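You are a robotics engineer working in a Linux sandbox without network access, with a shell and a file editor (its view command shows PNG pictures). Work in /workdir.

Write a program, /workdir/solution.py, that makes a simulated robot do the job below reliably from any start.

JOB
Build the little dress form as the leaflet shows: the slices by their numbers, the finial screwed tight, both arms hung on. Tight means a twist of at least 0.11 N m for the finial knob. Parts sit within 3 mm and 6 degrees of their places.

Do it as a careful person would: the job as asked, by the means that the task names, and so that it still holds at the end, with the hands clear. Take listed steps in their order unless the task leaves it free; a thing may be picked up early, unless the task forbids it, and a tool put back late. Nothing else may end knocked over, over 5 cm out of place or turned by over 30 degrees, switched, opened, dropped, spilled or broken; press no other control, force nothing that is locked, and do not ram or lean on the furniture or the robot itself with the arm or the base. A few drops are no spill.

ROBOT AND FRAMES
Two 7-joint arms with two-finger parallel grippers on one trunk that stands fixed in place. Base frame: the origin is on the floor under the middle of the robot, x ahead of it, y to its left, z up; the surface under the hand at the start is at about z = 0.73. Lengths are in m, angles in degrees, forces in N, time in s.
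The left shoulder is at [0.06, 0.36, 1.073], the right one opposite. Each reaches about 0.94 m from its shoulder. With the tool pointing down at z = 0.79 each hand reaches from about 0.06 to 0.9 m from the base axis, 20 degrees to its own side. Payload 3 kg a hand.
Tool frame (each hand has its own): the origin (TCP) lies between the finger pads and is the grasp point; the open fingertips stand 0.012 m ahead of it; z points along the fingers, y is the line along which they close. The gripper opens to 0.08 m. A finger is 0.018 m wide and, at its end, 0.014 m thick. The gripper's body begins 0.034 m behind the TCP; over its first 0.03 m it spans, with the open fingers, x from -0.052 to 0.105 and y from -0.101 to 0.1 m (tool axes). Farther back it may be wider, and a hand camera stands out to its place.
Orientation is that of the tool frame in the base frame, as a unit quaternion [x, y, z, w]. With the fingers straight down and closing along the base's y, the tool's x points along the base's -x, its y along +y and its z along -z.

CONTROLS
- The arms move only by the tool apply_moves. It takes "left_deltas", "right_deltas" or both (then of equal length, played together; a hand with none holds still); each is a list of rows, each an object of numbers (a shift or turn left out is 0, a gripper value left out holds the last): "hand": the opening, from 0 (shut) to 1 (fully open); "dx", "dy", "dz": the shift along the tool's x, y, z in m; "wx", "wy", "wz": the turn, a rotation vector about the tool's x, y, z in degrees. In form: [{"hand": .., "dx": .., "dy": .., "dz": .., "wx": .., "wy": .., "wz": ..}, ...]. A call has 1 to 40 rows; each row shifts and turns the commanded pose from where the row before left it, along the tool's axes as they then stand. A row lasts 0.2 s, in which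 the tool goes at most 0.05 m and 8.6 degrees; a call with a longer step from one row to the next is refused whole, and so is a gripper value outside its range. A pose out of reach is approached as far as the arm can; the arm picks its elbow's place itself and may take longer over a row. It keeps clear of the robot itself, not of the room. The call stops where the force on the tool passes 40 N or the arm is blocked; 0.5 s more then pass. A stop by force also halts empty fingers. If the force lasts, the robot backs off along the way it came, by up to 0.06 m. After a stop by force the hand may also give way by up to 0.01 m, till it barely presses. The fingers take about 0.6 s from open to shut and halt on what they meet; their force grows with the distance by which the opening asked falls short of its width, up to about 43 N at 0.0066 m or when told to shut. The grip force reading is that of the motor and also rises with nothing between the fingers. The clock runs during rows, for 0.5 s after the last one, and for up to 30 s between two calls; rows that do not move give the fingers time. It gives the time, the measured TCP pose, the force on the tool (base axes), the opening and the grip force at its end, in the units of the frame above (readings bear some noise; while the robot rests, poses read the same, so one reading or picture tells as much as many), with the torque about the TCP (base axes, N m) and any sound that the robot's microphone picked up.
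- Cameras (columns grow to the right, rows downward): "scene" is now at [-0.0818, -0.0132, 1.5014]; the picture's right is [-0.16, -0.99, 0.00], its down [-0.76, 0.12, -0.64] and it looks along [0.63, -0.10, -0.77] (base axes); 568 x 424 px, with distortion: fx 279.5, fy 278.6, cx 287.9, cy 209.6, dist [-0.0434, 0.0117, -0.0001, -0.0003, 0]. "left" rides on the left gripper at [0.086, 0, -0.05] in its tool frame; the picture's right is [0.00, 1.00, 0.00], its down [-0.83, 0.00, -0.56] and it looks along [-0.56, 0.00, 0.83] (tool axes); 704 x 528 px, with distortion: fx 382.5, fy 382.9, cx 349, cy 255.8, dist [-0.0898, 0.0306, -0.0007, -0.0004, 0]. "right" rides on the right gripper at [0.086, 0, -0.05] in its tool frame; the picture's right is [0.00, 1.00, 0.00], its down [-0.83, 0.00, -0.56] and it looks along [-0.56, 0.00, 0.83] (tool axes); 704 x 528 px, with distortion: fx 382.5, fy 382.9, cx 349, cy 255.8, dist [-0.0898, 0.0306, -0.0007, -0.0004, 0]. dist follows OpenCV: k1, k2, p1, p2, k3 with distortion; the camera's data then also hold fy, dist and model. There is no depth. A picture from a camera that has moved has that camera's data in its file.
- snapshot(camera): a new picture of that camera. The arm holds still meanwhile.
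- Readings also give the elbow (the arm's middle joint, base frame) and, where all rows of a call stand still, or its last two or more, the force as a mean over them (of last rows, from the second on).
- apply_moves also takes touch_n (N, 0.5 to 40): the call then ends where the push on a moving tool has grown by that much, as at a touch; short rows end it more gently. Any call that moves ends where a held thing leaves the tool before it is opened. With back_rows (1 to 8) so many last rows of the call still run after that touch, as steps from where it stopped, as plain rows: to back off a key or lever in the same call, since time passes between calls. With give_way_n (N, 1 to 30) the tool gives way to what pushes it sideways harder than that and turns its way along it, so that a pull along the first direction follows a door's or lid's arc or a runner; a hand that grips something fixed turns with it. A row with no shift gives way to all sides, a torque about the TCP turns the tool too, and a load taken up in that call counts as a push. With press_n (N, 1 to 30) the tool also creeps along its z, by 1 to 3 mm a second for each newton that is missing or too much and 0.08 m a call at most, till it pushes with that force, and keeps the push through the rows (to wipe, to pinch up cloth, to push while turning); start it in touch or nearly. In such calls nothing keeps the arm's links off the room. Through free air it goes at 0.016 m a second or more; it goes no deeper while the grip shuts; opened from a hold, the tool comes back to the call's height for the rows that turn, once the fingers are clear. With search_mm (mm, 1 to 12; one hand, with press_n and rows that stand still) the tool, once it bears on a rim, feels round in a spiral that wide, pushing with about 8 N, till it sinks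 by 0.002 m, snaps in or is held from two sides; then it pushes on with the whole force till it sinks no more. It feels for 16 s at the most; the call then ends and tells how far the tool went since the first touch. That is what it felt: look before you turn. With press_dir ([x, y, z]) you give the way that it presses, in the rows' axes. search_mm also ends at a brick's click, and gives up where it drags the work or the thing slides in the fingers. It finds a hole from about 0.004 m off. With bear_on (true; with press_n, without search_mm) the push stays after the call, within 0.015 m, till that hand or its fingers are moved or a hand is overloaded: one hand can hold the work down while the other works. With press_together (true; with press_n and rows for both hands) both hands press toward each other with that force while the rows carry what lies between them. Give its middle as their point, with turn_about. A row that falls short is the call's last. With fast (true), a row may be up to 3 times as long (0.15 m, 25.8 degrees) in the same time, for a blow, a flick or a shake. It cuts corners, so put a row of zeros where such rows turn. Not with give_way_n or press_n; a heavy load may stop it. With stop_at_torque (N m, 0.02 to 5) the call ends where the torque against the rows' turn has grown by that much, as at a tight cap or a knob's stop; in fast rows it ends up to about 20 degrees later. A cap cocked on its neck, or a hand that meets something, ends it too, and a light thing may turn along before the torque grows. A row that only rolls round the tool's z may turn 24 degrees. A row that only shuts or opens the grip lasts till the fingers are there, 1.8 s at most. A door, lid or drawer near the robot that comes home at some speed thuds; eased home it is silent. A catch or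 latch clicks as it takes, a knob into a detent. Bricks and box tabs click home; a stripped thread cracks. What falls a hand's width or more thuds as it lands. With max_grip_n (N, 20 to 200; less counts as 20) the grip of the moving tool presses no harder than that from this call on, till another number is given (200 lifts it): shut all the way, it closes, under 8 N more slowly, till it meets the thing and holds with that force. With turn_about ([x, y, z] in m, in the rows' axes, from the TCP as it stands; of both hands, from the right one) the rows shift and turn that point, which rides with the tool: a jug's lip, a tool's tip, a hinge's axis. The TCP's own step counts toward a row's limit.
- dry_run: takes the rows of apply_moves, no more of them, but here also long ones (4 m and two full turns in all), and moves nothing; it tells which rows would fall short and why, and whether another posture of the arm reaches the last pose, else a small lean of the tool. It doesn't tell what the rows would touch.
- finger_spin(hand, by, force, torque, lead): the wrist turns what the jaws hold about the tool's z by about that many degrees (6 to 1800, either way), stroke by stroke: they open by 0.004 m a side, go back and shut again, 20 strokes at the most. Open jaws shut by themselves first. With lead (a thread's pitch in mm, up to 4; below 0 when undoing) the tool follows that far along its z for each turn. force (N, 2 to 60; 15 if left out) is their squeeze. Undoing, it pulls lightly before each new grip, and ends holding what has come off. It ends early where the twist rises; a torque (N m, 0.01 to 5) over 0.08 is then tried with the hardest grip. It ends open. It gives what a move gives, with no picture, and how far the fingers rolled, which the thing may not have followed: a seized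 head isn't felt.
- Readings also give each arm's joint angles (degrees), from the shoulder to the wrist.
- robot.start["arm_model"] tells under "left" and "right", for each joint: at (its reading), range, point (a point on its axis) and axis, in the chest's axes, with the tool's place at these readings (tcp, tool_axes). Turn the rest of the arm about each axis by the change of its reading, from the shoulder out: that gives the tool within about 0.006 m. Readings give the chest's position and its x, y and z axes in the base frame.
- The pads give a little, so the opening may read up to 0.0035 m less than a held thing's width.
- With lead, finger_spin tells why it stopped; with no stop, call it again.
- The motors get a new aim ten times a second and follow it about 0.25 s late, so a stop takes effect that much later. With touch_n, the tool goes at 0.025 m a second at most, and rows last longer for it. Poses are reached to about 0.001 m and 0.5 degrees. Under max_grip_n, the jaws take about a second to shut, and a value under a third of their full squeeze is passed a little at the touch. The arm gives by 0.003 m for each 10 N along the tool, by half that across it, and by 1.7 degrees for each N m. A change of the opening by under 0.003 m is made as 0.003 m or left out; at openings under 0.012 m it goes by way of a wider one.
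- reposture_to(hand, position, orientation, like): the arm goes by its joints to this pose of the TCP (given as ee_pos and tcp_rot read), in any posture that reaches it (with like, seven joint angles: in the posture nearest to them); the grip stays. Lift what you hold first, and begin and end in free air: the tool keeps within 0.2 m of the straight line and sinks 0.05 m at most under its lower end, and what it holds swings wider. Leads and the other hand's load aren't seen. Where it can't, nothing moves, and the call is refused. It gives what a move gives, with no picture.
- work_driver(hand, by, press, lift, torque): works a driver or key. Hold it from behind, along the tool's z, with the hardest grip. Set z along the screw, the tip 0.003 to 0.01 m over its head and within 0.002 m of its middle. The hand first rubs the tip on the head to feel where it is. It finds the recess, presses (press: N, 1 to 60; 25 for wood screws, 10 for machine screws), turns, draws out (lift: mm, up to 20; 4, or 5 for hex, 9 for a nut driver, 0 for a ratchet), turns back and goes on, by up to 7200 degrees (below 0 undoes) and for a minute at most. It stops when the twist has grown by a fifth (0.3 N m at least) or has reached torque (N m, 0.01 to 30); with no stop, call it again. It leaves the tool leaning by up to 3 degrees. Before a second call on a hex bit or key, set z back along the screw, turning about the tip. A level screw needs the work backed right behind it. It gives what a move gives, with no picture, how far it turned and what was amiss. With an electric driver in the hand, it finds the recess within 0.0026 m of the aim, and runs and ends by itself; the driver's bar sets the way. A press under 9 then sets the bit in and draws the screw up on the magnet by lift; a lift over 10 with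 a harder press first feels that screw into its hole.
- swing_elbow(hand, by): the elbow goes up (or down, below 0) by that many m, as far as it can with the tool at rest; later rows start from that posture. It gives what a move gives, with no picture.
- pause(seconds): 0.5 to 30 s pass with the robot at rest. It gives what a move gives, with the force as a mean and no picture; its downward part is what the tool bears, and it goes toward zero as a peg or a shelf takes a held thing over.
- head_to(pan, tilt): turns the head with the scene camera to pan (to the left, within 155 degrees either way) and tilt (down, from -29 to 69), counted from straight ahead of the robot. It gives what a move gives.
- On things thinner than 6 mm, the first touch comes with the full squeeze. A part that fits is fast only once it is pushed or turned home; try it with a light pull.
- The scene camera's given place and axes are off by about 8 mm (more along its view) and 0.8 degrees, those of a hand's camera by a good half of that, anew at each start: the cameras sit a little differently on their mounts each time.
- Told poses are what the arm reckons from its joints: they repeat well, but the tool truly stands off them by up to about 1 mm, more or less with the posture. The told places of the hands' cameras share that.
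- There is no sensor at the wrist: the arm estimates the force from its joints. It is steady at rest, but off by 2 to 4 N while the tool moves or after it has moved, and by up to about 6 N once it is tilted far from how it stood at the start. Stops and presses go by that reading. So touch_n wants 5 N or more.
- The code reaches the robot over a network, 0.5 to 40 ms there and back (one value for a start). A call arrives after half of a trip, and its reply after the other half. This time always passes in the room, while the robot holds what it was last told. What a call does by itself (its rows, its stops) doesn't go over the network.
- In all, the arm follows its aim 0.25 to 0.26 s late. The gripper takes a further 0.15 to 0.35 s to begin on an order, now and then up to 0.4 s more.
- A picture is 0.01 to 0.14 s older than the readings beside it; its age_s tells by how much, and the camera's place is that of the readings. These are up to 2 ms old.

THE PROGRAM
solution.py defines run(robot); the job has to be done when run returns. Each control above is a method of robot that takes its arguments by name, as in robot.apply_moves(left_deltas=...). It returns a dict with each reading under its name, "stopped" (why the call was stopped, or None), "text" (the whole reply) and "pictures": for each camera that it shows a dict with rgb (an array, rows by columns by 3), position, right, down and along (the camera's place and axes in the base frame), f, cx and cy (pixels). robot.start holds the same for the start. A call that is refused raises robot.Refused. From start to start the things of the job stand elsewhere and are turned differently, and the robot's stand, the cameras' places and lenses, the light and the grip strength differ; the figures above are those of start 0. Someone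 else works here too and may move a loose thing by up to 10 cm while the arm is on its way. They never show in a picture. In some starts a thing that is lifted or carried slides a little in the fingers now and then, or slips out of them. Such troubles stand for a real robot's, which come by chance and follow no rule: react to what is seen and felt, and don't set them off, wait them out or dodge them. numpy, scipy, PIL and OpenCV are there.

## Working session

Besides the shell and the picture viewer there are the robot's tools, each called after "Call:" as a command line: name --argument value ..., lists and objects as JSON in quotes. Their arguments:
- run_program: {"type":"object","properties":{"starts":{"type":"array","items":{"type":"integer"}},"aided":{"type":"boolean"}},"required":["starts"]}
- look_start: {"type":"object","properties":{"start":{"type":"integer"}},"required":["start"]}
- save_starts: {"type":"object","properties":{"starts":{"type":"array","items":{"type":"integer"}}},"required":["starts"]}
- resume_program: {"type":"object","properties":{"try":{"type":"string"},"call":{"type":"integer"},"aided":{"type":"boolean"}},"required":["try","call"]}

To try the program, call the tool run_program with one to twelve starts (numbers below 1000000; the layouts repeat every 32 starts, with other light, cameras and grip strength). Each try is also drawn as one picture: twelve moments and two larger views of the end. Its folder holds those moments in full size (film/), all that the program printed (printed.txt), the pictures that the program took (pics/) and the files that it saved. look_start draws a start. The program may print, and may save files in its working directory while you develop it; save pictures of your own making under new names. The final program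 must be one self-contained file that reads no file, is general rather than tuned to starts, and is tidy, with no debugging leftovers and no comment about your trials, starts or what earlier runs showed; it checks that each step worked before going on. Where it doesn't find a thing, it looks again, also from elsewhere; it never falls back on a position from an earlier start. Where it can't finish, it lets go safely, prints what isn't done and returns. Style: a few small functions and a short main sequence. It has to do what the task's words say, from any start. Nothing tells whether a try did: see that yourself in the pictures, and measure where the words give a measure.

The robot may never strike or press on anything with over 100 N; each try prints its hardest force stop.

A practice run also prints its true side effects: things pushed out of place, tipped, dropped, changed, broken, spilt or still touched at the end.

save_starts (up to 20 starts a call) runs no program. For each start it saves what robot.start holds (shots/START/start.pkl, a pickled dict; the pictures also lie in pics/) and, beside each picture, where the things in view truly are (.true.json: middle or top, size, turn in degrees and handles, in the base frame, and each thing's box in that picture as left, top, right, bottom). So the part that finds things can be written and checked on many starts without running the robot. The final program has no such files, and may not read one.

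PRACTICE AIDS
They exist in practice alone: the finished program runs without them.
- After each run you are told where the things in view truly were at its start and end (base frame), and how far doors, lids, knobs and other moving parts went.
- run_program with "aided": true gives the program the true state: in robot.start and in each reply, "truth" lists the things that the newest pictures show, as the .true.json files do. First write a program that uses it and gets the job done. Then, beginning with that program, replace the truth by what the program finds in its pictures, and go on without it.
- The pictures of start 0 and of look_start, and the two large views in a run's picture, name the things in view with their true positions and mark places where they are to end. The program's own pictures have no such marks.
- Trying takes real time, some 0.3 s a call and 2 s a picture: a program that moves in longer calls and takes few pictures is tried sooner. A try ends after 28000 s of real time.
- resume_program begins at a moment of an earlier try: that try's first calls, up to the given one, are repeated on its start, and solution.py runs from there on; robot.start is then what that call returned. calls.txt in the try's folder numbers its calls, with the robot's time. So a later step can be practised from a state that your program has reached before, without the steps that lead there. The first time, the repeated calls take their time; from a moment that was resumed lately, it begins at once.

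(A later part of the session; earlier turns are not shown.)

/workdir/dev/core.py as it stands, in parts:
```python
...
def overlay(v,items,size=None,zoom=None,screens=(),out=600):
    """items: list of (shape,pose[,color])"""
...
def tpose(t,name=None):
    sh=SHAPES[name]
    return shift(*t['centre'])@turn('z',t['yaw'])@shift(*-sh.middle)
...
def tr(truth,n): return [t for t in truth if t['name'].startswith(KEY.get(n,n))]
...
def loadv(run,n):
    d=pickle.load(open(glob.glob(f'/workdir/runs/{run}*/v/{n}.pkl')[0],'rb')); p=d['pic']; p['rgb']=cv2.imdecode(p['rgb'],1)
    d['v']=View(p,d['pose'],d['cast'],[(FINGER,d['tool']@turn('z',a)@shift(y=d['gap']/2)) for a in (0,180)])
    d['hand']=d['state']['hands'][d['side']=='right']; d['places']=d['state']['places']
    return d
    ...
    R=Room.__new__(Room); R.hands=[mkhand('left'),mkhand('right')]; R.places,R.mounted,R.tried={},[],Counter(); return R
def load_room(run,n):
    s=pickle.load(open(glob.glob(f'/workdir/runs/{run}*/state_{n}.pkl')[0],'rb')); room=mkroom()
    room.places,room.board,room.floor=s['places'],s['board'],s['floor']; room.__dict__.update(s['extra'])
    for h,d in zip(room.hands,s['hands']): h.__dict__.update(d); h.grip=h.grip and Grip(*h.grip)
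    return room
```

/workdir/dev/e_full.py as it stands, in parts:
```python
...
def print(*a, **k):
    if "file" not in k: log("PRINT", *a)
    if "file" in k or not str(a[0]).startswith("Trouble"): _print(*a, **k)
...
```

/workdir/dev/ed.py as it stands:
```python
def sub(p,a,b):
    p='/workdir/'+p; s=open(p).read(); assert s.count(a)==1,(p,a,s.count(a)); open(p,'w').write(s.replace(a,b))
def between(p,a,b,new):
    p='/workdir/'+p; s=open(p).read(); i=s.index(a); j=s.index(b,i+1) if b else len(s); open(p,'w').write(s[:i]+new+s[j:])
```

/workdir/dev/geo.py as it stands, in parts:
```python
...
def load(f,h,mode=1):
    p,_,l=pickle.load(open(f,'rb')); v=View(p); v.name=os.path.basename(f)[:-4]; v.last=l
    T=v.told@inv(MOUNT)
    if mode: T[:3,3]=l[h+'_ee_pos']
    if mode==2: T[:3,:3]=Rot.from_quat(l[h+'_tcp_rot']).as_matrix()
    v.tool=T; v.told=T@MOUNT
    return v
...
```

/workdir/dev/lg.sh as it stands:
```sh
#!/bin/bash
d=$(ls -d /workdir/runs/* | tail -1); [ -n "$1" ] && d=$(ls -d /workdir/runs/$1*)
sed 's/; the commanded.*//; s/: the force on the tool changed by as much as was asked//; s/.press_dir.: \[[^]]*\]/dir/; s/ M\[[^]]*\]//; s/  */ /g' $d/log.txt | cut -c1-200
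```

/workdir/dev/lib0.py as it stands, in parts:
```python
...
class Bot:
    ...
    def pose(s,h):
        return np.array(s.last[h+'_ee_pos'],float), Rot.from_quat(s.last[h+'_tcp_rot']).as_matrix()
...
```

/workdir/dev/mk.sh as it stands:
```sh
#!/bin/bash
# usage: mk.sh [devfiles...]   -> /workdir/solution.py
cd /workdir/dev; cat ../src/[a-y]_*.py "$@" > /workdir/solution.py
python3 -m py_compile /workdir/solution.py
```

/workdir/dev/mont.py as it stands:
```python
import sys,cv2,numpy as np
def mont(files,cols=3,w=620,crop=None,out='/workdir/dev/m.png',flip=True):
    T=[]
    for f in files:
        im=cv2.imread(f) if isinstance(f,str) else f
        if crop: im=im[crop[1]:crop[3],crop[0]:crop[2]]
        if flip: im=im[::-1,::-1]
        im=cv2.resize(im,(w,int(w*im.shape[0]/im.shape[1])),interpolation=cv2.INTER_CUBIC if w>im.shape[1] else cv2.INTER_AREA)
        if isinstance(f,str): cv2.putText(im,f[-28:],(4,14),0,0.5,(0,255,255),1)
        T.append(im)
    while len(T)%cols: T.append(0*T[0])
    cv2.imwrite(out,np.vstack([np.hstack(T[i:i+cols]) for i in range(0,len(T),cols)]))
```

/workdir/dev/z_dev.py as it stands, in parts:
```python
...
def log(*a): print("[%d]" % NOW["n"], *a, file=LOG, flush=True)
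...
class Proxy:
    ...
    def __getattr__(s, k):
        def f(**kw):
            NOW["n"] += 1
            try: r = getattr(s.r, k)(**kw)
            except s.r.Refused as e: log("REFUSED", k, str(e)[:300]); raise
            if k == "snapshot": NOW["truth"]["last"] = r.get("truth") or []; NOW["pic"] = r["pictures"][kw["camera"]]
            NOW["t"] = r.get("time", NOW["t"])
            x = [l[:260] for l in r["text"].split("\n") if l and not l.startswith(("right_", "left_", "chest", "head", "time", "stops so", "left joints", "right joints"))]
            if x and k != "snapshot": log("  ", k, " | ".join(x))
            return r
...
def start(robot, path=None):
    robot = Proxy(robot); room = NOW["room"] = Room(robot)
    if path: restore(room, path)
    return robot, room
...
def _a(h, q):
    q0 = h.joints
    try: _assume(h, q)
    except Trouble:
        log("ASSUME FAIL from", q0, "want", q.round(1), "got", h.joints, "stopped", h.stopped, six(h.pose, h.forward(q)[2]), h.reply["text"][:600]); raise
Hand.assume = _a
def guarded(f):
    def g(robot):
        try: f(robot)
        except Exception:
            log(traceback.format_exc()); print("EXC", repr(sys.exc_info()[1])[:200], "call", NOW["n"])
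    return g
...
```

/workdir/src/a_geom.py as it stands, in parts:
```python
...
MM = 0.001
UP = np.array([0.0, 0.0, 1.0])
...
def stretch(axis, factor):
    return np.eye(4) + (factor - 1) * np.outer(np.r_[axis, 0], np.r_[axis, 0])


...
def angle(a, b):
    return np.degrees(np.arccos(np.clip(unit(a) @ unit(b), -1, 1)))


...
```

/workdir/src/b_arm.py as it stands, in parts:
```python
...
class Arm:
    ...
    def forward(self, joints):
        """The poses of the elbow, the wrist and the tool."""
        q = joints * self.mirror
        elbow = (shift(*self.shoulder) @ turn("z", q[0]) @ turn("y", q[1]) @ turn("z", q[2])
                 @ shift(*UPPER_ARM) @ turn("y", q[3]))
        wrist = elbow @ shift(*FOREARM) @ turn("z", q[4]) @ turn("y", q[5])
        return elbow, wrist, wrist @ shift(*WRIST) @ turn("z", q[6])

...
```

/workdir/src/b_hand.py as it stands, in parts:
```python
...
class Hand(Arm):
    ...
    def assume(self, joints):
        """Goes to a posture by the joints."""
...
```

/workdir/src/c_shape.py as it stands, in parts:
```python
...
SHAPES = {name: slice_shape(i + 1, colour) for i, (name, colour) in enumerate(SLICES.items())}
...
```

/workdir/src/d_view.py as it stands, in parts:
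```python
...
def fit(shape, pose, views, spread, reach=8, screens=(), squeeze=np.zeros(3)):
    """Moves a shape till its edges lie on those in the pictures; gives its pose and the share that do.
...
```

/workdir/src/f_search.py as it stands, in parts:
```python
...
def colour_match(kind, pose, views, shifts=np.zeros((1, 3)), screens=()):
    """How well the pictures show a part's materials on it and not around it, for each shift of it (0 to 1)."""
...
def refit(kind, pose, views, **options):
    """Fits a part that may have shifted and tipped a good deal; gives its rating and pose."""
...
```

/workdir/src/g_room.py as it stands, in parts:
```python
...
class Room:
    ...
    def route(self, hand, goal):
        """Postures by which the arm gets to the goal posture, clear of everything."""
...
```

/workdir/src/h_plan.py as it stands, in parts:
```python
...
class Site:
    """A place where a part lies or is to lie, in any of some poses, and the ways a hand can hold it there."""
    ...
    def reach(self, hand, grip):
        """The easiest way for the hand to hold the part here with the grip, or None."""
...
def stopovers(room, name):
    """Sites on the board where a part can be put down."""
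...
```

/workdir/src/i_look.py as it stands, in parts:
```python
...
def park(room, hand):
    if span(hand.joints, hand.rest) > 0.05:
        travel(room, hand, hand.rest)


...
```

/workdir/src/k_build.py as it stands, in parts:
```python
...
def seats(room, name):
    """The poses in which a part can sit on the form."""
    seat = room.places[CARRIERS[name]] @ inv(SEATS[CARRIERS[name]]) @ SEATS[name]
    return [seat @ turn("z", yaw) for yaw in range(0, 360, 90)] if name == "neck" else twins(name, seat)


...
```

Call:
run_program --starts '[1,4,8,16]' --aided true

```text
start 1: the program ran to its end; ended at 509 s after 378 calls; force stops 0; side effects: df shoulder is still touched; picture: runs/027_start1/film.png
truly, at the start (base frame, m): dress form stand middle [0.496, -0.126, 0.78], turned 25.0 degrees; hem slice middle [0.563, -0.288, 0.753], turned -84.0 degrees; hip slice middle [0.301, 0.198, 0.753], turned -145.0 degrees; belly slice middle [0.453, -0.436, 0.753], turned 136.0 degrees; waist slice middle [0.551, 0.124, 0.753], turned -10.0 degrees; midriff slice middle [0.349, -0.327, 0.753], turned 154.0 degrees; rib slice middle [0.566, 0.239, 0.753], turned -66.0 degrees; bust slice middle [0.483, 0.026, 0.753], turned 0.0 degrees; shoulder slice middle [0.285, -0.497, 0.754], turned 85.0 degrees; form neck middle [0.347, 0.295, 0.759], turned -70.0 degrees; neck disc middle [0.311, -0.119, 0.749], turned -89.0 degrees; form arm middle [0.534, -0.519, 0.797], turned -89.0 degrees; form arm middle [0.531, -0.42, 0.797], turned 91.0 degrees; finial knob middle [0.267, -0.148, 0.75], turned -32.0 degrees; green work board middle [0.426, -0.116, 0.782], turned -89.0 degrees; dress form leaflet middle [0.75, -0.11, 0.863], turned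 -91.0 degrees
truly, at the end (base frame, m): dress form stand middle [0.496, -0.126, 0.78], turned 25.0 degrees; hem slice middle [0.496, -0.125, 0.828], turned 25.0 degrees; hip slice middle [0.496, -0.124, 0.848], turned 26.0 degrees; belly slice middle [0.497, -0.125, 0.868], turned 26.0 degrees; waist slice middle [0.497, -0.126, 0.888], turned 26.0 degrees; midriff slice middle [0.498, -0.128, 0.907], turned 25.0 degrees; rib slice middle [0.499, -0.129, 0.927], turned 25.0 degrees; bust slice middle [0.499, -0.129, 0.947], turned 25.0 degrees; shoulder slice middle [0.393, -0.475, 0.93], turned 87.0 degrees; form neck middle [0.348, 0.295, 0.759], turned -70.0 degrees; neck disc middle [0.311, -0.119, 0.749], turned -89.0 degrees; form arm middle [0.534, -0.519, 0.797], turned -89.0 degrees; form arm middle [0.532, -0.42, 0.797], turned 91.0 degrees; finial knob middle [0.268, -0.146, 0.75], turned 58.0 degrees; green work board middle [0.426, -0.116, 0.782], turned -89.0 degrees
Not done: mounting the shoulder, mounting the neck, mounting the disc, mounting the finial, tightening the finial, straightening the slices, mounting the first arm, mounting the second arm, straightening the form

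start 4: the program ran to its end; ended at 223 s after 162 calls; force stops 0; side effects: df waist is still touched; picture: runs/027_start4/film.png
truly, at the start (base frame, m): dress form stand middle [0.739, -0.095, 0.78], turned -89.0 degrees; hem slice middle [0.742, -0.254, 0.753], turned 110.0 degrees; hip slice middle [0.618, 0.299, 0.753], turned -99.0 degrees; belly slice middle [0.718, -0.441, 0.753], turned 45.0 degrees; waist slice middle [0.849, 0.062, 0.753], turned 123.0 degrees; midriff slice middle [0.601, -0.284, 0.753], turned 173.0 degrees; rib slice middle [0.722, 0.243, 0.753], turned -52.0 degrees; bust slice middle [0.688, 0.09, 0.753], turned 91.0 degrees; shoulder slice middle [0.582, -0.419, 0.754], turned 23.0 degrees; form neck middle [0.776, 0.144, 0.759], turned -52.0 degrees; neck disc middle [0.6, -0.061, 0.749], turned -89.0 degrees; form arm middle [0.825, -0.461, 0.797], turned -89.0 degrees; form arm middle [0.822, -0.361, 0.797], turned 91.0 degrees; finial knob middle [0.595, 0.16, 0.75], turned 88.0 degrees; green work board middle [0.715, -0.058, 0.782], turned -89.0 degrees
truly, at the end (base frame, m): dress form stand middle [0.739, -0.095, 0.78], turned -89.0 degrees; hem slice middle [0.741, -0.095, 0.828], turned -88.0 degrees; hip slice middle [0.741, -0.095, 0.848], turned -88.0 degrees; belly slice middle [0.74, -0.095, 0.868], turned -88.0 degrees; waist slice middle [0.89, 0.048, 1.025], turned 122.0 degrees; midriff slice middle [0.601, -0.284, 0.753], turned 173.0 degrees; rib slice middle [0.722, 0.243, 0.753], turned -52.0 degrees; bust slice middle [0.688, 0.09, 0.753], turned 91.0 degrees; shoulder slice middle [0.582, -0.419, 0.754], turned 23.0 degrees; form neck middle [0.776, 0.144, 0.759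], turned -52.0 degrees; neck disc middle [0.6, -0.061, 0.749], turned -89.0 degrees; form arm middle [0.825, -0.461, 0.797], turned -89.0 degrees; form arm middle [0.822, -0.361, 0.797], turned 91.0 degrees; finial knob middle [0.594, 0.16, 0.75], turned 178.0 degrees; dress form leaflet middle [1.042, -0.141, 0.863], turned -82.0 degrees; green work board middle [0.715, -0.058, 0.782], turned -89.0 degrees
Not done: mounting the waist, mounting the midriff, mounting the rib, mounting the bust, mounting the shoulder, mounting the neck, mounting the disc, mounting the finial, tightening the finial, straightening the slices, mounting the first arm, mounting the second arm, straightening the form

start 8: the program ran to its end; ended at 998 s after 705 calls; force stops 0; side effects: none; picture: runs/027_start8/film.png
truly, at the start (base frame, m): dress form stand middle [0.726, -0.072, 0.78], turned -180.0 degrees; hem slice middle [0.699, -0.21, 0.753], turned -112.0 degrees; hip slice middle [0.486, 0.257, 0.753], turned -14.0 degrees; belly slice middle [0.632, -0.355, 0.753], turned -10.0 degrees; waist slice middle [0.741, 0.173, 0.753], turned -85.0 degrees; midriff slice middle [0.492, -0.236, 0.753], turned -70.0 degrees; rib slice middle [0.642, 0.348, 0.753], turned 103.0 degrees; bust slice middle [0.592, 0.146, 0.753], turned -86.0 degrees; shoulder slice middle [0.479, -0.337, 0.754], turned -158.0 degrees; form neck middle [0.547, 0.472, 0.743], turned 178.0 degrees; neck disc middle [0.51, -0.01, 0.749], turned -90.0 degrees; form arm middle [0.725, -0.415, 0.797], turned -90.0 degrees; form arm middle [0.725, -0.315, 0.797], turned 90.0 degrees; finial knob middle [0.486, 0.041, 0.75], turned -129.0 degrees; green work board middle [0.625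, -0.01, 0.782], turned -90.0 degrees
truly, at the end (base frame, m): dress form stand middle [0.726, -0.072, 0.78], turned -180.0 degrees; hem slice middle [0.699, -0.21, 0.753], turned -112.0 degrees; hip slice middle [0.486, 0.257, 0.753], turned -14.0 degrees; belly slice middle [0.632, -0.355, 0.753], turned -10.0 degrees; waist slice middle [0.741, 0.173, 0.753], turned -85.0 degrees; midriff slice middle [0.492, -0.236, 0.753], turned -70.0 degrees; rib slice middle [0.642, 0.348, 0.753], turned 103.0 degrees; bust slice middle [0.592, 0.146, 0.753], turned -86.0 degrees; shoulder slice middle [0.479, -0.337, 0.754], turned -158.0 degrees; form neck middle [0.547, 0.472, 0.743], turned 178.0 degrees; neck disc middle [0.51, -0.01, 0.749], turned -90.0 degrees; form arm middle [0.725, -0.415, 0.797], turned -90.0 degrees; form arm middle [0.725, -0.315, 0.797], turned 90.0 degrees; finial knob middle [0.486, 0.041, 0.75], turned -129.0 degrees
Not done: finding the parts, placing the stand, making room around the stand, mounting the hem, mounting the hip, mounting the belly, mounting the waist, mounting the midriff, mounting the rib, mounting the bust, mounting the shoulder, mounting the neck, mounting the disc, mounting the finial, tightening the finial, straightening the slices, mounting the first arm, mounting the second arm, straightening the form

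start 16: the program ran to its end; ended at 594 s after 406 calls; force stops 0; side effects: none; picture: runs/027_start16/film.png
truly, at the start (base frame, m): dress form stand middle [0.536, -0.091, 0.78], turned 149.0 degrees; hem slice middle [0.615, -0.286, 0.753], turned 14.0 degrees; hip slice middle [0.415, 0.214, 0.753], turned -12.0 degrees; belly slice middle [0.538, -0.434, 0.753], turned 83.0 degrees; waist slice middle [0.591, 0.066, 0.753], turned -173.0 degrees; midriff slice middle [0.385, -0.359, 0.753], turned 1.0 degrees; rib slice middle [0.576, 0.298, 0.753], turned -103.0 degrees; bust slice middle [0.484, 0.113, 0.753], turned 157.0 degrees; shoulder slice middle [0.431, -0.461, 0.754], turned -127.0 degrees; form neck middle [0.67, -0.108, 0.759], turned 54.0 degrees; neck disc middle [0.402, -0.114, 0.749], turned -90.0 degrees; form arm middle [0.617, -0.519, 0.797], turned -90.0 degrees; form arm middle [0.616, -0.419, 0.797], turned 90.0 degrees; finial knob middle [0.787, -0.375, 0.741], turned 172.0 degrees; green work board middle [0.517, -0.114, 0.782], turned -90.0 degrees; dress form leaflet middle [0.848, -0.027, 0.863], turned -85.0 degrees
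truly, at the end (base frame, m): dress form stand middle [0.536, -0.091, 0.78], turned 149.0 degrees; hem slice middle [0.535, -0.092, 0.828], turned 149.0 degrees; hip slice middle [0.535, -0.092, 0.848], turned 148.0 degrees; belly slice middle [0.535, -0.092, 0.868], turned 149.0 degrees; waist slice middle [0.537, -0.09, 0.888], turned 148.0 degrees; midriff slice middle [0.538, -0.089, 0.907], turned 147.0 degrees; rib slice middle [0.538, -0.088, 0.927], turned 147.0 degrees; bust slice middle [0.538, -0.088, 0.947], turned 147.0 degrees; shoulder slice middle [0.536, -0.09, 0.968], turned 147.0 degrees; form neck middle [0.67, -0.108, 0.759], turned 54.0 degrees; neck disc middle [0.402, -0.114, 0.749], turned -90.0 degrees; form arm middle [0.617, -0.519, 0.797], turned -90.0 degrees; form arm middle [0.616, -0.42, 0.797], turned 90.0 degrees; finial knob middle [0.787, -0.375, 0.741], turned 172.0 degrees
Not done: mounting the neck, mounting the disc, mounting the finial, tightening the finial, straightening the slices, mounting the first arm, mounting the second arm, straightening the form
```

```bash
cd /workdir/dev; cat > sm.sh <<'E'
#!/bin/bash
# summary of runs with prefix $1
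for d in $(ls -d /workdir/runs/$1*); do echo "== $(basename $d) $(grep MARK $d/log.txt | tail -1)"; grep "PRINT\|HUNT\|PUT\|REFUSED\|False\|Error\|ASSUME\|thud\|crack\|left the\|slid\|blocked" $d/log.txt | grep -v "spin False" | cut -c1-${2:-170}; grep HEIGHT $d/log.txt | sed 's/.*\[.* \(.*\)\]/\1/' | tr '\n' ' '; echo; done
E
chmod +x sm.sh; ./sm.sh 027
```

```text
== 027_start1 [338] MARK done real 571
[119] PRINT Trouble: the hip is not seen on the form
[120] PUT [ 0.33 -0.01  0.74] right w52 tilt 35 cost 2.03
[145]    apply_moves stopped in row 5 (right hand): the held thing left the tool; the commanded pose is now the measured one
[147] PRINT Trouble: the belly is not in the fingers
[149] HUNT belly
[262]    reposture_to stopped (left hand): the held thing left the tool; the commanded pose is now the measured one
[262] ASSUME FAIL from [  14.4   22.2   -1.   132.     0.8   26.1 -143.9] want [ 47.9  19.2   0.   95.4  -0.   65.4 -15.5] got [  23.4   21.4   -0.2  121.7    0.4   37.3 
[262] PRINT Trouble: the left arm did not get to its posture
[263] HUNT rib
[355] REFUSED reposture_to it found no way there; nothing moved
[355] PRINT Trouble: it found no way there; nothing moved
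[356] PUT [0.32 0.   0.74] right w12 tilt -0 cost 0.03
[358] REFUSED reposture_to it found no way there; nothing moved
[358] PRINT Trouble: it found no way there; nothing moved
[359] PUT [0.32 0.   0.74] right w12 tilt -0 cost 0.03
[360] REFUSED reposture_to it found no way there; nothing moved
[360] PRINT Trouble: it found no way there; nothing moved
[361] PUT [0.32 0.   0.74] right w12 tilt -0 cost 0.03
[362] REFUSED reposture_to it found no way there; nothing moved
[362] PRINT Trouble: it found no way there; nothing moved
[363] PUT [0.32 0.   0.74] right w12 tilt -0 cost 0.03
[364] REFUSED reposture_to it found no way there; nothing moved
[364] PRINT Trouble: it found no way there; nothing moved
[365] PUT [0.32 0.   0.74] right w12 tilt -0 cost 0.03
[366] REFUSED reposture_to it found no way there; nothing moved
[366] PRINT Trouble: it found no way there; nothing moved
[367] PUT [0.32 0.   0.74] right w12 tilt -0 cost 0.03
[368] REFUSED reposture_to it found no way there; nothing moved
[368] PRINT Trouble: it found no way there; nothing moved
[369] PUT [0.32 0.   0.74] right w12 tilt -0 cost 0.03
[370] REFUSED reposture_to it found no way there; nothing moved
[370] PRINT Trouble: it found no way there; nothing moved
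[371] PUT [0.32 0.   0.74] right w12 tilt -0 cost 0.03
[372] REFUSED reposture_to it found no way there; nothing moved
[372] PRINT Trouble: it found no way there; nothing moved
[373] PUT [0.32 0.   0.74] right w12 tilt -0 cost 0.03
[374] REFUSED reposture_to it found no way there; nothing moved
[374] PRINT Trouble: it found no way there; nothing moved
[375] PUT [0.32 0.   0.74] right w12 tilt -0 cost 0.03
[376] REFUSED reposture_to it found no way there; nothing moved
[376] PRINT Trouble: it found no way there; nothing moved
[377] PUT [0.32 0.   0.74] right w12 tilt -0 cost 0.03
[378] REFUSED reposture_to it found no way there; nothing moved
[378] PRINT Trouble: it found no way there; nothing moved
[378] PRINT Not done: mounting the shoulder, mounting the neck, mounting the disc, mounting the finial, tightening the finial, straightening the slices, mounting the firs
-2.9 -2.4 -1.8 -0.8 -2.1 -2.9 -2.3 
== 027_start16 [406] MARK done real 722
[171]    reposture_to heard: thud | stopped (left hand): the held thing left the tool; the commanded pose is now the measured one
[171] ASSUME FAIL from [ 64.4  64.6   2.1  53.8  -2.3  61.4 -22.9] want [ 43.4  23.7  -0.   91.7   0.   64.6 102.8] got [59.6 54.   0.4 63.5 -0.8 62.1 10.1] stopped stopp
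[171] PRINT Trouble: the left arm did not get to its posture
[171] PUT [ 0.43 -0.26  0.74] left w38 tilt -0 cost 0.01
[236]    reposture_to heard: thud | stopped (left hand): the held thing left the tool; the commanded pose is now the measured one
[236] ASSUME FAIL from [  7.   22.    0.  132.6   0.   25.1  -6.2] want [ 43.4  19.4   0.   95.1   0.   65.5 -77.9] got [ 25.4  20.6   0.6 112.7   1.1  46.3 -44.9] stoppe
[236] PRINT Trouble: the left arm did not get to its posture
[236] PUT [0.46 0.24 0.74] left w38 tilt -0 cost 0.32
[260] HUNT rib
[357] PRINT Trouble: no grip is found for the neck
[367] PRINT Trouble: no grip is found for the neck
[376] PRINT Trouble: no grip is found for the neck
[385] PRINT Trouble: no grip is found for the neck
[394] PRINT Trouble: no grip is found for the neck
[403] PRINT Trouble: no grip is found for the neck
[406] PRINT Not done: mounting the neck, mounting the disc, mounting the finial, tightening the finial, straightening the slices, mounting the first arm, mounting the sec
-0.4 -1.6 -2.3 -1.9 -2.4 -1.9 -1.7 -1.3 
== 027_start4 [135] MARK done real 234
[149] PUT [0.61 0.06 0.74] left w11 tilt 20 cost 2.91
[151] REFUSED reposture_to it found no way there; nothing moved
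[151] PRINT Trouble: it found no way there; nothing moved
[151] PUT [0.61 0.06 0.74] left w11 tilt 20 cost 2.91
[152] REFUSED reposture_to it found no way there; nothing moved
[152] PRINT Trouble: it found no way there; nothing moved
[152] PUT [0.61 0.06 0.74] left w11 tilt 20 cost 2.91
[153] REFUSED reposture_to it found no way there; nothing moved
[153] PRINT Trouble: it found no way there; nothing moved
[153] PUT [0.61 0.06 0.74] left w11 tilt 20 cost 2.91
[154] REFUSED reposture_to it found no way there; nothing moved
[154] PRINT Trouble: it found no way there; nothing moved
[154] PUT [0.61 0.06 0.74] left w11 tilt 20 cost 2.91
[155] REFUSED reposture_to it found no way there; nothing moved
[155] PRINT Trouble: it found no way there; nothing moved
[155] PUT [0.61 0.06 0.74] left w11 tilt 20 cost 2.91
[156] REFUSED reposture_to it found no way there; nothing moved
[156] PRINT Trouble: it found no way there; nothing moved
[156] PUT [0.61 0.06 0.74] left w11 tilt 20 cost 2.91
[157] REFUSED reposture_to it found no way there; nothing moved
[157] PRINT Trouble: it found no way there; nothing moved
[157] PUT [0.61 0.06 0.74] left w11 tilt 20 cost 2.91
[158] REFUSED reposture_to it found no way there; nothing moved
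[158] PRINT Trouble: it found no way there; nothing moved
[158] PUT [0.61 0.06 0.74] left w11 tilt 20 cost 2.91
[159] REFUSED reposture_to it found no way there; nothing moved
[159] PRINT Trouble: it found no way there; nothing moved
[159] PUT [0.61 0.06 0.74] left w11 tilt 20 cost 2.91
[160] REFUSED reposture_to it found no way there; nothing moved
[160] PRINT Trouble: it found no way there; nothing moved
[160] PUT [0.61 0.06 0.74] left w11 tilt 20 cost 2.91
[161] REFUSED reposture_to it found no way there; nothing moved
[161] PRINT Trouble: it found no way there; nothing moved
[161] PUT [0.61 0.06 0.74] left w11 tilt 20 cost 2.91
[162] REFUSED reposture_to it found no way there; nothing moved
[162] PRINT Trouble: it found no way there; nothing moved
[162] PRINT Not done: mounting the waist, mounting the midriff, mounting the rib, mounting the bust, mounting the shoulder, mounting the neck, mounting the disc, mounting
-2.5  -3.2 
== 027_start8 [705] MARK done real 914
[37] HUNT shoulder
[114] PRINT Trouble: the shoulder is not found
[154] HUNT shoulder
[232] PRINT Trouble: the shoulder is not found
[272] HUNT shoulder
[350] PRINT Trouble: the shoulder is not found
[389] HUNT shoulder
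[467] PRINT Trouble: the shoulder is not found
[506] HUNT shoulder
[583] PRINT Trouble: the shoulder is not found
[623] HUNT shoulder
[701] PRINT Trouble: the shoulder is not found
[705] PRINT Not done: finding the parts, placing the stand, making room around the stand, mounting the hem, mounting the hip, mounting the belly, mounting the waist, moun
```

```bash
cd /workdir/dev; R=../runs; sed -n '350,357p' $R/027_start1/calls.txt | cut -c1-420; ./lg.sh 027_start1 | grep -A12 "TAKE shoulder" | head -20;  sed -n '148,153p' $R/027_start4/calls.txt | cut -c1-420;  ./lg.sh 027_start4 | grep -A16 "TAKE waist" | head -24; ./lg.sh 027_start1 | grep -B8 -A3 "hip is not seen"; ./lg.sh 027_start8 | grep "shoulder" | head -12
```

```text
350 481.8 s apply_moves
351 483.3 s apply_moves
352 484.4 s pause
353 484.4 s snapshot
354 489.1 s reposture_to
355 489.8 s apply_moves
356 492.6 s reposture_to
357 493.3 s apply_moves
148 218.3 s pause
149 218.4 s snapshot
150 219.9 s reposture_to
[135] TAKE waist left w11 tilt 20 cost 2.86
[138] travel r [ -4. -42. 0. 130. 0. 92. -4.] dq 0.2 t 203
[140] travel l [ 22. 63. -2. 64. -0. 33. -176.] dq 3.3 t 208
[142] judge waist 0.75 [-0.84 -0.19 0.57 -0.25 -0.06 0.34] T [ 0.1 0.5 -0.8] yaw 0.1 tilt 0.5/0
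[142] judge waist 0.21 [-1.28 -0.3 -0.27 -0.73 2.01 -0.16] T [-0.4 0.4 -1.6] yaw 179.6 tilt 1.7/0
[143] fingers 25 {} F[0.4 0.6 0.7] gap 25.2/0
[144] move l {} err [ 0.05 -0.03 0.2 0.09 -0.01 0.04] F[-1.1 1.1 0.1] gap 25.2/0
[145] move l {'touch_n': 8} err [ 0.05 -0.03 0.6 0.09 -0.01 0.04] F[-0.8 0.2 1.3] gap 25.2/0
[146] fingers 0 {'max_grip_n': 30} F[-0.4 0.6 1.7] gap 8.8/33
[147] move l {} err [-0.25 0.07 -0.3 0.09 -0.01 0.04] F[-0.6 -0.8 -0.5] gap 8.8/33
[149] judge waist 0.74 [ 0.02 -0.39 0.32 0.11 0.07 0.37] T [ 0.1 1.2 -0.5] yaw 2.0 tilt 0.5/0
[149] refit waist 0.73 s 0.911 [ 0.13 -0.39 0.57 0.02 0.07 0.31] T [ 0.3 1.2 -0.3] yaw 2.1 tilt 0.5/0
[149] hold [-0.07 -0.63 0.34 0.12 -0.08 -0.31]
[149] PUT [0.61 0.06 0.74] left w11 tilt 20 cost 2.91
[151] REFUSED reposture_to it found no way there; nothing moved
[151] PRINT Trouble: it found no way there; nothing moved
[151] PUT [0.61 0.06 0.74] left w11 tilt 20 cost 2.91
[37] search shoulder 0.03 T [-34.6 1.5 -8.3] yaw 19.2 tilt 16.2/0
[37] HUNT shoulder
[74] search shoulder 0.20 T [-0.7 2.8 -0.5] yaw -7.5 tilt 9.7/0
[114] search shoulder 0.02 T [-51.2 -15.9 -9.1] yaw 152.9 tilt 6.0/0
[114] PRINT Trouble: the shoulder is not found
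[154] search shoulder 0.02 T [-36.2 1.4 -6.3] yaw 20.4 tilt 12.1/0
[154] HUNT shoulder
[192] search shoulder 0.10 T [ 3.6 10.1 2.6] yaw -6.6 tilt 13.9/0
[232] search shoulder 0.25 T [ 3.8 5.2 -7.3] yaw -0.4 tilt 0.5/0
[232] PRINT Trouble: the shoulder is not found
[272] search shoulder 0.03 T [-26.7 9.7 -0.9] yaw 118.3 tilt 11.0/0
[272] HUNT shouldersed: read error on /workdir/runs/027_start1: Is a directory
sed: read error on /workdir/runs/027_start1: Is a directory
```

```bash
cd /workdir/dev; cat > /tmp/e.py <<'E'
import sys; sys.path.insert(0,'/workdir/dev')
from ed import *
sub('dev/lg.sh','d=$(ls -d /workdir/runs/$1*)','d=$(ls -d /workdir/runs/$1* | head -1)')
sub('dev/z_dev.py','except s.r.Refused as e: log(','except s.r.Refused as e: NOW["n"] -= 1; log(')
sub('dev/z_dev.py','''    except Trouble:
        log("ASSUME''','''    except Exception:
        log("ASSUME''')
sub('dev/z_dev.py',', h.reply["text"][:600]); raise','); raise')
sub('dev/core.py',"glob.glob(f'/workdir/runs/{run}*/v/{n}.pkl')[0]","sorted(glob.glob(f'/workdir/runs/{run}*/v/{n}.pkl'),key=len)[0]")
sub('dev/core.py',"def load_room(run,n):\n    s=pickle.load(open(glob.glob(f'/workdir/runs/{run}*/state_{n}.pkl')[0],'rb'));","def load_room(run,n):\n    f=sorted(glob.glob(f'/workdir/runs/{run}*/state_{n}.pkl'),key=len); s=pickle.load(open(f[0],'rb')) if f else loadv(run,n)['state'];")
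E
python3 /tmp/e.py; ./lg.sh 027_start1 | grep -A22 "TAKE shoulder" | tail -12;  ./lg.sh 027_start1 | grep -B6 -A1 "hip is not seen"
cat > t27.py <<'E'
from core import *
def show(room,h,goal):
    print('from',h.joints.round())
    for g in room.route(h,goal):
        for via in np.linspace(h.joints, g, int(abs(g - h.joints)[:6].max() / 55) + 2)[1:]:
            print('  via',via.round(),h.forward(via)[2][:3,3]); h.joints=via
room=load_room('027_start4',149); h=room.hands[0]; h.load='waist'
print(h.pose[:3,3]); r=next(filter(None,(s.reach(h,h.grip) for s in stopovers(room,'waist')))); show(room,h,r.joints)
room=load_room('027_start1',353); h=room.hands[1]
print(h.pose[:3,3]); r=Site(room,'shoulder',seats(room,'shoulder'),-MM).reach(h,h.grip); show(room,h,r.joints)
E
python3 t27.py
```

```text
[353] refit shoulder 0.31 s 0.875 [-0.64 0.26 0.25 -0.07 -2.1 -0.16] T [-1. -0.5 -0.1] yaw -0.1 tilt 0.8/1
[353] hold [-0.69 0.59 0.52 0.64 -0.5 0.2 ]
[355] REFUSED reposture_to it found no way there; nothing moved
[355] PRINT Trouble: it found no way there; nothing moved
[356] PUT [0.32 0. 0.74] right w12 tilt -0 cost 0.03
[358] REFUSED reposture_to it found no way there; nothing moved
[358] PRINT Trouble: it found no way there; nothing moved
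[359] PUT [0.32 0. 0.74] right w12 tilt -0 cost 0.03
[360] REFUSED reposture_to it found no way there; nothing moved
[360] PRINT Trouble: it found no way there; nothing moved
[361] PUT [0.32 0. 0.74] right w12 tilt -0 cost 0.03
[362] REFUSED reposture_to it found no way there; nothing moved
[113] hold [-0.12 0.62 -0.25 -0.39 0.52 0.5 ]
[117] travel r [ 23. 24. 5. 107. 0. 84. 4.] dq 0.4 t 177
[119] judge belly 0.62 [-0.1 0.1 0.02 -0.06 -0.1 -0.03] T [ 0.2 0.4 -0.6] yaw -0.1 tilt 0.4/1
[119] refit belly 0.61 s 0.896 [-0.1 0.1 0.05 -0.07 -0.14 -0.03] T [ 0.2 0.4 -0.5] yaw -0.1 tilt 0.4/1
[119] hold [-0.07 0.67 -0.24 -0.33 0.46 0.57]
[119] judge hip 0.01 [-1.11 -0.34 -0.01 0. -0. -0. ] T [-0.6 0.2 0.4] yaw -1.3 tilt 0.0/0
[119] PRINT Trouble: the hip is not seen on the form
[120] PUT [ 0.33 -0.01 0.74] right w52 tilt 35 cost 2.03
[0.84 0.07 0.82]
from [  20.   62.    1.   65.   -4.   33. -174.]
  via [  20.   47.    1.   65.   -4.   33. -174.] [0.87 0.06 1.04]
  via [21. 41.  3. 97. 20. 53. 50.] [0.63 0.06 0.82]
[ 0.28 -0.5   0.82]
from [  12.   17.  -55.  154. -137.  -21.   12.]
  via [  12.    2.  -55.  154. -137.  -21.   12.] [ 0.34 -0.49  0.88]
  via [ 17.  -0. -37. 146. -91.   4.   9.] [ 0.54 -0.45  0.94]
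  via [ 23.  -3. -18. 139. -46.  29.   6.] [ 0.59 -0.33  1.  ]
  via [ 28.  -6.   0. 132.   0.  54.   3.] [ 0.5  -0.12  1.03]
```

```bash
cd /workdir/dev; cat > e6.py <<'E'

@guarded
def run(robot):
    robot, room = start(robot); L, R = room.hands
    def go(h, q):
        q = np.array(q, float)
        try: h.assume(q); print("ok ", q, "%.0f" % abs(h.joints - q).max()); return True
        except robot.Refused as e: print("REF", q)
    for h in room.hands: park(room, h)
    a, b = np.array([20, 47, 1, 65, -4, 33, -174.]), np.array([21, 41, 3, 97, 20, 53, 50.])
    for q in np.linspace(L.joints, a, 4)[1:]: go(L, q)
    if not go(L, b):
        if not go(L, np.r_[b[:6], -174]): pass
        for q in np.linspace(a, b, 4): go(L, q)
    go(L, (b + L.rest) / 2 - [0, 15, 0, 0, 0, 0, 0]); go(L, L.rest)
    a, b = np.array([12, 2, -55, 154, -137, -21, 12.]), np.array([17, 0, -37, 146, -91, 4, 9.])
    for q in np.linspace(R.joints, a, 5)[1:]: go(R, q)
    if not go(R, b):
        for q in np.linspace(a, b, 5)[1:]: go(R, q)
E
./mk.sh z_dev.py e6.py
```

```text
(no output)
```

Call:
run_program --starts '[4]' --aided true

```text
start 4: the program ran to its end; ended at 28 s after 13 calls; force stops 0; side effects: none; picture: runs/028_start4/film.png
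truly, at the start (base frame, m): dress form stand middle [0.739, -0.095, 0.78], turned -89.0 degrees; hem slice middle [0.742, -0.254, 0.753], turned 110.0 degrees; hip slice middle [0.618, 0.299, 0.753], turned -99.0 degrees; belly slice middle [0.718, -0.441, 0.753], turned 45.0 degrees; waist slice middle [0.849, 0.062, 0.753], turned 123.0 degrees; midriff slice middle [0.601, -0.284, 0.753], turned 173.0 degrees; rib slice middle [0.722, 0.243, 0.753], turned -52.0 degrees; bust slice middle [0.688, 0.09, 0.753], turned 91.0 degrees; shoulder slice middle [0.582, -0.419, 0.754], turned 23.0 degrees; form neck middle [0.776, 0.144, 0.759], turned -52.0 degrees; neck disc middle [0.6, -0.061, 0.749], turned -89.0 degrees; form arm middle [0.825, -0.461, 0.797], turned -89.0 degrees; form arm middle [0.822, -0.361, 0.797], turned 91.0 degrees; finial knob middle [0.595, 0.16, 0.75], turned 88.0 degrees; green work board middle [0.715, -0.058, 0.782], turned -89.0 degrees
truly, at the end (base frame, m): dress form stand middle [0.739, -0.095, 0.78], turned -89.0 degrees; hem slice middle [0.742, -0.254, 0.753], turned 110.0 degrees; hip slice middle [0.618, 0.299, 0.753], turned -99.0 degrees; belly slice middle [0.718, -0.441, 0.753], turned 45.0 degrees; waist slice middle [0.849, 0.062, 0.753], turned 123.0 degrees; midriff slice middle [0.601, -0.284, 0.753], turned 173.0 degrees; rib slice middle [0.722, 0.243, 0.753], turned -52.0 degrees; bust slice middle [0.777, 0.054, 0.753], turned 95.0 degrees; shoulder slice middle [0.582, -0.419, 0.754], turned 23.0 degrees; form neck middle [0.776, 0.144, 0.759], turned -52.0 degrees; neck disc middle [0.6, -0.061, 0.749], turned -89.0 degrees; form arm middle [0.825, -0.461, 0.797], turned -89.0 degrees; form arm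 middle [0.822, -0.361, 0.797], turned 91.0 degrees; finial knob middle [0.597, 0.16, 0.75], turned -1.0 degrees
ok  [  4.4  -12.2    0.27 108.47  -1.4   72.   -60.33] 1
ok  [  12.2    17.4     0.63   86.73   -2.7    52.5  -117.17] 4
ok  [  20.   47.    1.   65.   -4.   33. -174.] 1
ok  [21. 41.  3. 97. 20. 53. 50.] 1
ok  [  8.71 -15.38   1.5  113.57  10.    72.31  23.21] 0
ok  [ -3.58 -41.75   0.   130.13   0.    91.62  -3.58] 0
ok  [  0.53 -31.   -13.82 136.23 -34.47  63.3    0.38] 1
ok  [  4.35 -20.   -27.55 142.15 -68.65  35.2    4.25] 1
ok  [   8.18   -9.    -41.27  148.07 -102.82    7.1     8.12] 1
ok  [  12.    2.  -55.  154. -137.  -21.   12.] 10
ok  [ 17.   0. -37. 146. -91.   4.   9.] 5
```

```bash
cd /workdir/dev; cat > e6.py <<'E'

@guarded
def run(robot):
    robot, room = start(robot); L, R = room.hands; h = L
    def go(q, tag):
        q = np.array(q, float); q0 = h.joints
        tilts = [angle((h.forward(x)[2] @ hold)[:3, 2], UP) for x in np.linspace(q0, q, 5)]
        try: h.assume(q); print("ok ", tag, q.round(), np.round(tilts)); return True
        except robot.Refused as e: print("REF", tag, q.round(), np.round(tilts))
    hold = inv(h.forward(np.array([20, 62, 1, 65, -4, 33, -174.]))[2])
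    a, b = h.joints, np.array([21, 41, 3, 97, 20, 53, 50.]); up = np.array([0, 20, 0, 0, 0, 0, 0])
    if go(b - up, "high"): go(a, "back")
    if go(np.r_[a[:6], 50], "roll only"): go(a, "back")
    if go(np.r_[a[:6], -64], "half roll"): go(a, "back")
    if go(np.r_[b[:6] - up[:6], -174], "no roll, high"): go(a, "back")
    for q in np.linspace(a, b, 5)[1:]: go(q, "quarter")
E
./mk.sh z_dev.py e6.py
```

```text
(no output)
```

Call:
resume_program --try "027_start4" --call 150 --aided true

```text
start 4: the program ran to its end; ended at 238 s after 10 calls; force stops 0; side effects: df waist is still touched; picture: runs/029_start4/film.png
truly, at the start (base frame, m): dress form stand middle [0.739, -0.095, 0.78], turned -89.0 degrees; hem slice middle [0.742, -0.254, 0.753], turned 110.0 degrees; hip slice middle [0.618, 0.299, 0.753], turned -99.0 degrees; belly slice middle [0.718, -0.441, 0.753], turned 45.0 degrees; waist slice middle [0.849, 0.062, 0.753], turned 123.0 degrees; midriff slice middle [0.601, -0.284, 0.753], turned 173.0 degrees; rib slice middle [0.722, 0.243, 0.753], turned -52.0 degrees; bust slice middle [0.688, 0.09, 0.753], turned 91.0 degrees; shoulder slice middle [0.582, -0.419, 0.754], turned 23.0 degrees; form neck middle [0.776, 0.144, 0.759], turned -52.0 degrees; neck disc middle [0.6, -0.061, 0.749], turned -89.0 degrees; form arm middle [0.825, -0.461, 0.797], turned -89.0 degrees; form arm middle [0.822, -0.361, 0.797], turned 91.0 degrees; finial knob middle [0.595, 0.16, 0.75], turned 88.0 degrees; green work board middle [0.715, -0.058, 0.782], turned -89.0 degrees
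truly, at the end (base frame, m): dress form stand middle [0.739, -0.095, 0.78], turned -89.0 degrees; hem slice middle [0.741, -0.095, 0.828], turned -88.0 degrees; hip slice middle [0.741, -0.095, 0.848], turned -88.0 degrees; belly slice middle [0.74, -0.095, 0.868], turned -88.0 degrees; waist slice middle [0.612, 0.06, 0.793], turned 0.0 degrees; midriff slice middle [0.601, -0.284, 0.753], turned 173.0 degrees; rib slice middle [0.722, 0.243, 0.753], turned -52.0 degrees; bust slice middle [0.688, 0.09, 0.753], turned 91.0 degrees; shoulder slice middle [0.582, -0.419, 0.754], turned 23.0 degrees; form neck middle [0.776, 0.144, 0.759], turned -52.0 degrees; neck disc middle [0.6, -0.061, 0.749], turned -89.0 degrees; form arm middle [0.825, -0.461, 0.797], turned -89.0 degrees; form arm middle [0.822, -0.361, 0.797], turned 91.0 degrees; finial knob middle [0.594, 0.16, 0.75], turned 178.0 degrees; green work board middle [0.715, -0.058, 0.782], turned -89.0 degrees
REF high [21. 21.  3. 97. 20. 53. 50.] [15. 28. 40. 38. 20.]
REF roll only [18. 47.  4. 65. -7. 33. 50.] [15. 29. 46. 55. 51.]
ok  half roll [ 18.  47.   4.  65.  -7.  33. -64.] [15. 20. 28. 38. 46.]
ok  back [  18.   47.    4.   65.   -7.   33. -173.] [45. 37. 28. 20. 15.]
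ok  no roll, high [  21.   21.    3.   97.   20.   53. -174.] [15. 10. 10. 16. 24.]
ok  back [  18.   47.    4.   65.   -7.   33. -173.] [24. 17. 11. 10. 15.]
ok  quarter [  19.   46.    3.   73.   -0.   38. -117.] [15. 14. 17. 21. 25.]
ok  quarter [ 19.  44.   3.  81.   6.  43. -61.] [25. 28. 31. 33. 33.]
ok  quarter [20. 43.  3. 89. 13. 48. -6.] [33. 32. 30. 28. 24.]
ok  quarter [21. 41.  3. 97. 20. 53. 50.] [24. 19. 13.  7.  0.]
```

```bash
cd /workdir/dev; cat > t29.py <<'E'
from core import *
ims=[]
d=loadv('027_start1',119); v=d['v']; ims.append(overlay(v,[(SHAPES['hip'],d['places']['hip'])],out=560,size=400))
d=loadv('027_start1',353); v=d['v']; h=d['hand']
P=d['tool']@stretch((0,1,0),(d['gap']+MM)/.012)@h['hold']; r,P=refit('shoulder',P,[v],squeeze=d['tool'][:3,1]); ims.append(overlay(v,[(SHAPES['shoulder'],P)],out=560))
print(r,fit(SHAPES['shoulder'],P,[v],(.1,)*6)[1],colour_match('shoulder',P,[v],screens=[(SHAPES['shoulder'],P)]))
for n in sorted(int(f[:-4]) for f in os.listdir('/workdir/runs/027_start8/v'))[:10]:
    d=loadv('027_start8',n); t=tr(d['truth'],'shoulder')
    if t and d['side']=='right':
        v=d['v']; v.pose=d['tool']@loadv('027_start8',41 if 0 else sorted(int(f[:-4]) for f in os.listdir('/workdir/runs/027_start8/v'))[16])['state']['hands'][1]['mount']; v.cast=loadv('027_start8',sorted(int(f[:-4]) for f in os.listdir('/workdir/runs/027_start8/v'))[16])['state']['hands'][1]['cast']
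        P=tpose(t[0],'shoulder'); P,e=fit(SHAPES['shoulder'],P,[v],(1,1,1,1,1,1)); print(n,e,colour_match('shoulder',P,[v],screens=[(SHAPES['shoulder'],P)]))
        ims.append(overlay(v,[(SHAPES['shoulder'],P)],out=560,size=220))
mont(ims[:6],3,560,flip=False)
E
python3 t29.py
```

```text
0.3139194580688311 0.7767627 [0.4]
25 0.76465523 [0.58]
28 0.85842603 [0.77]
31 0.0 [0.03]
34 0.841113 [0.7]
37 0.8193865 [0.71]
```

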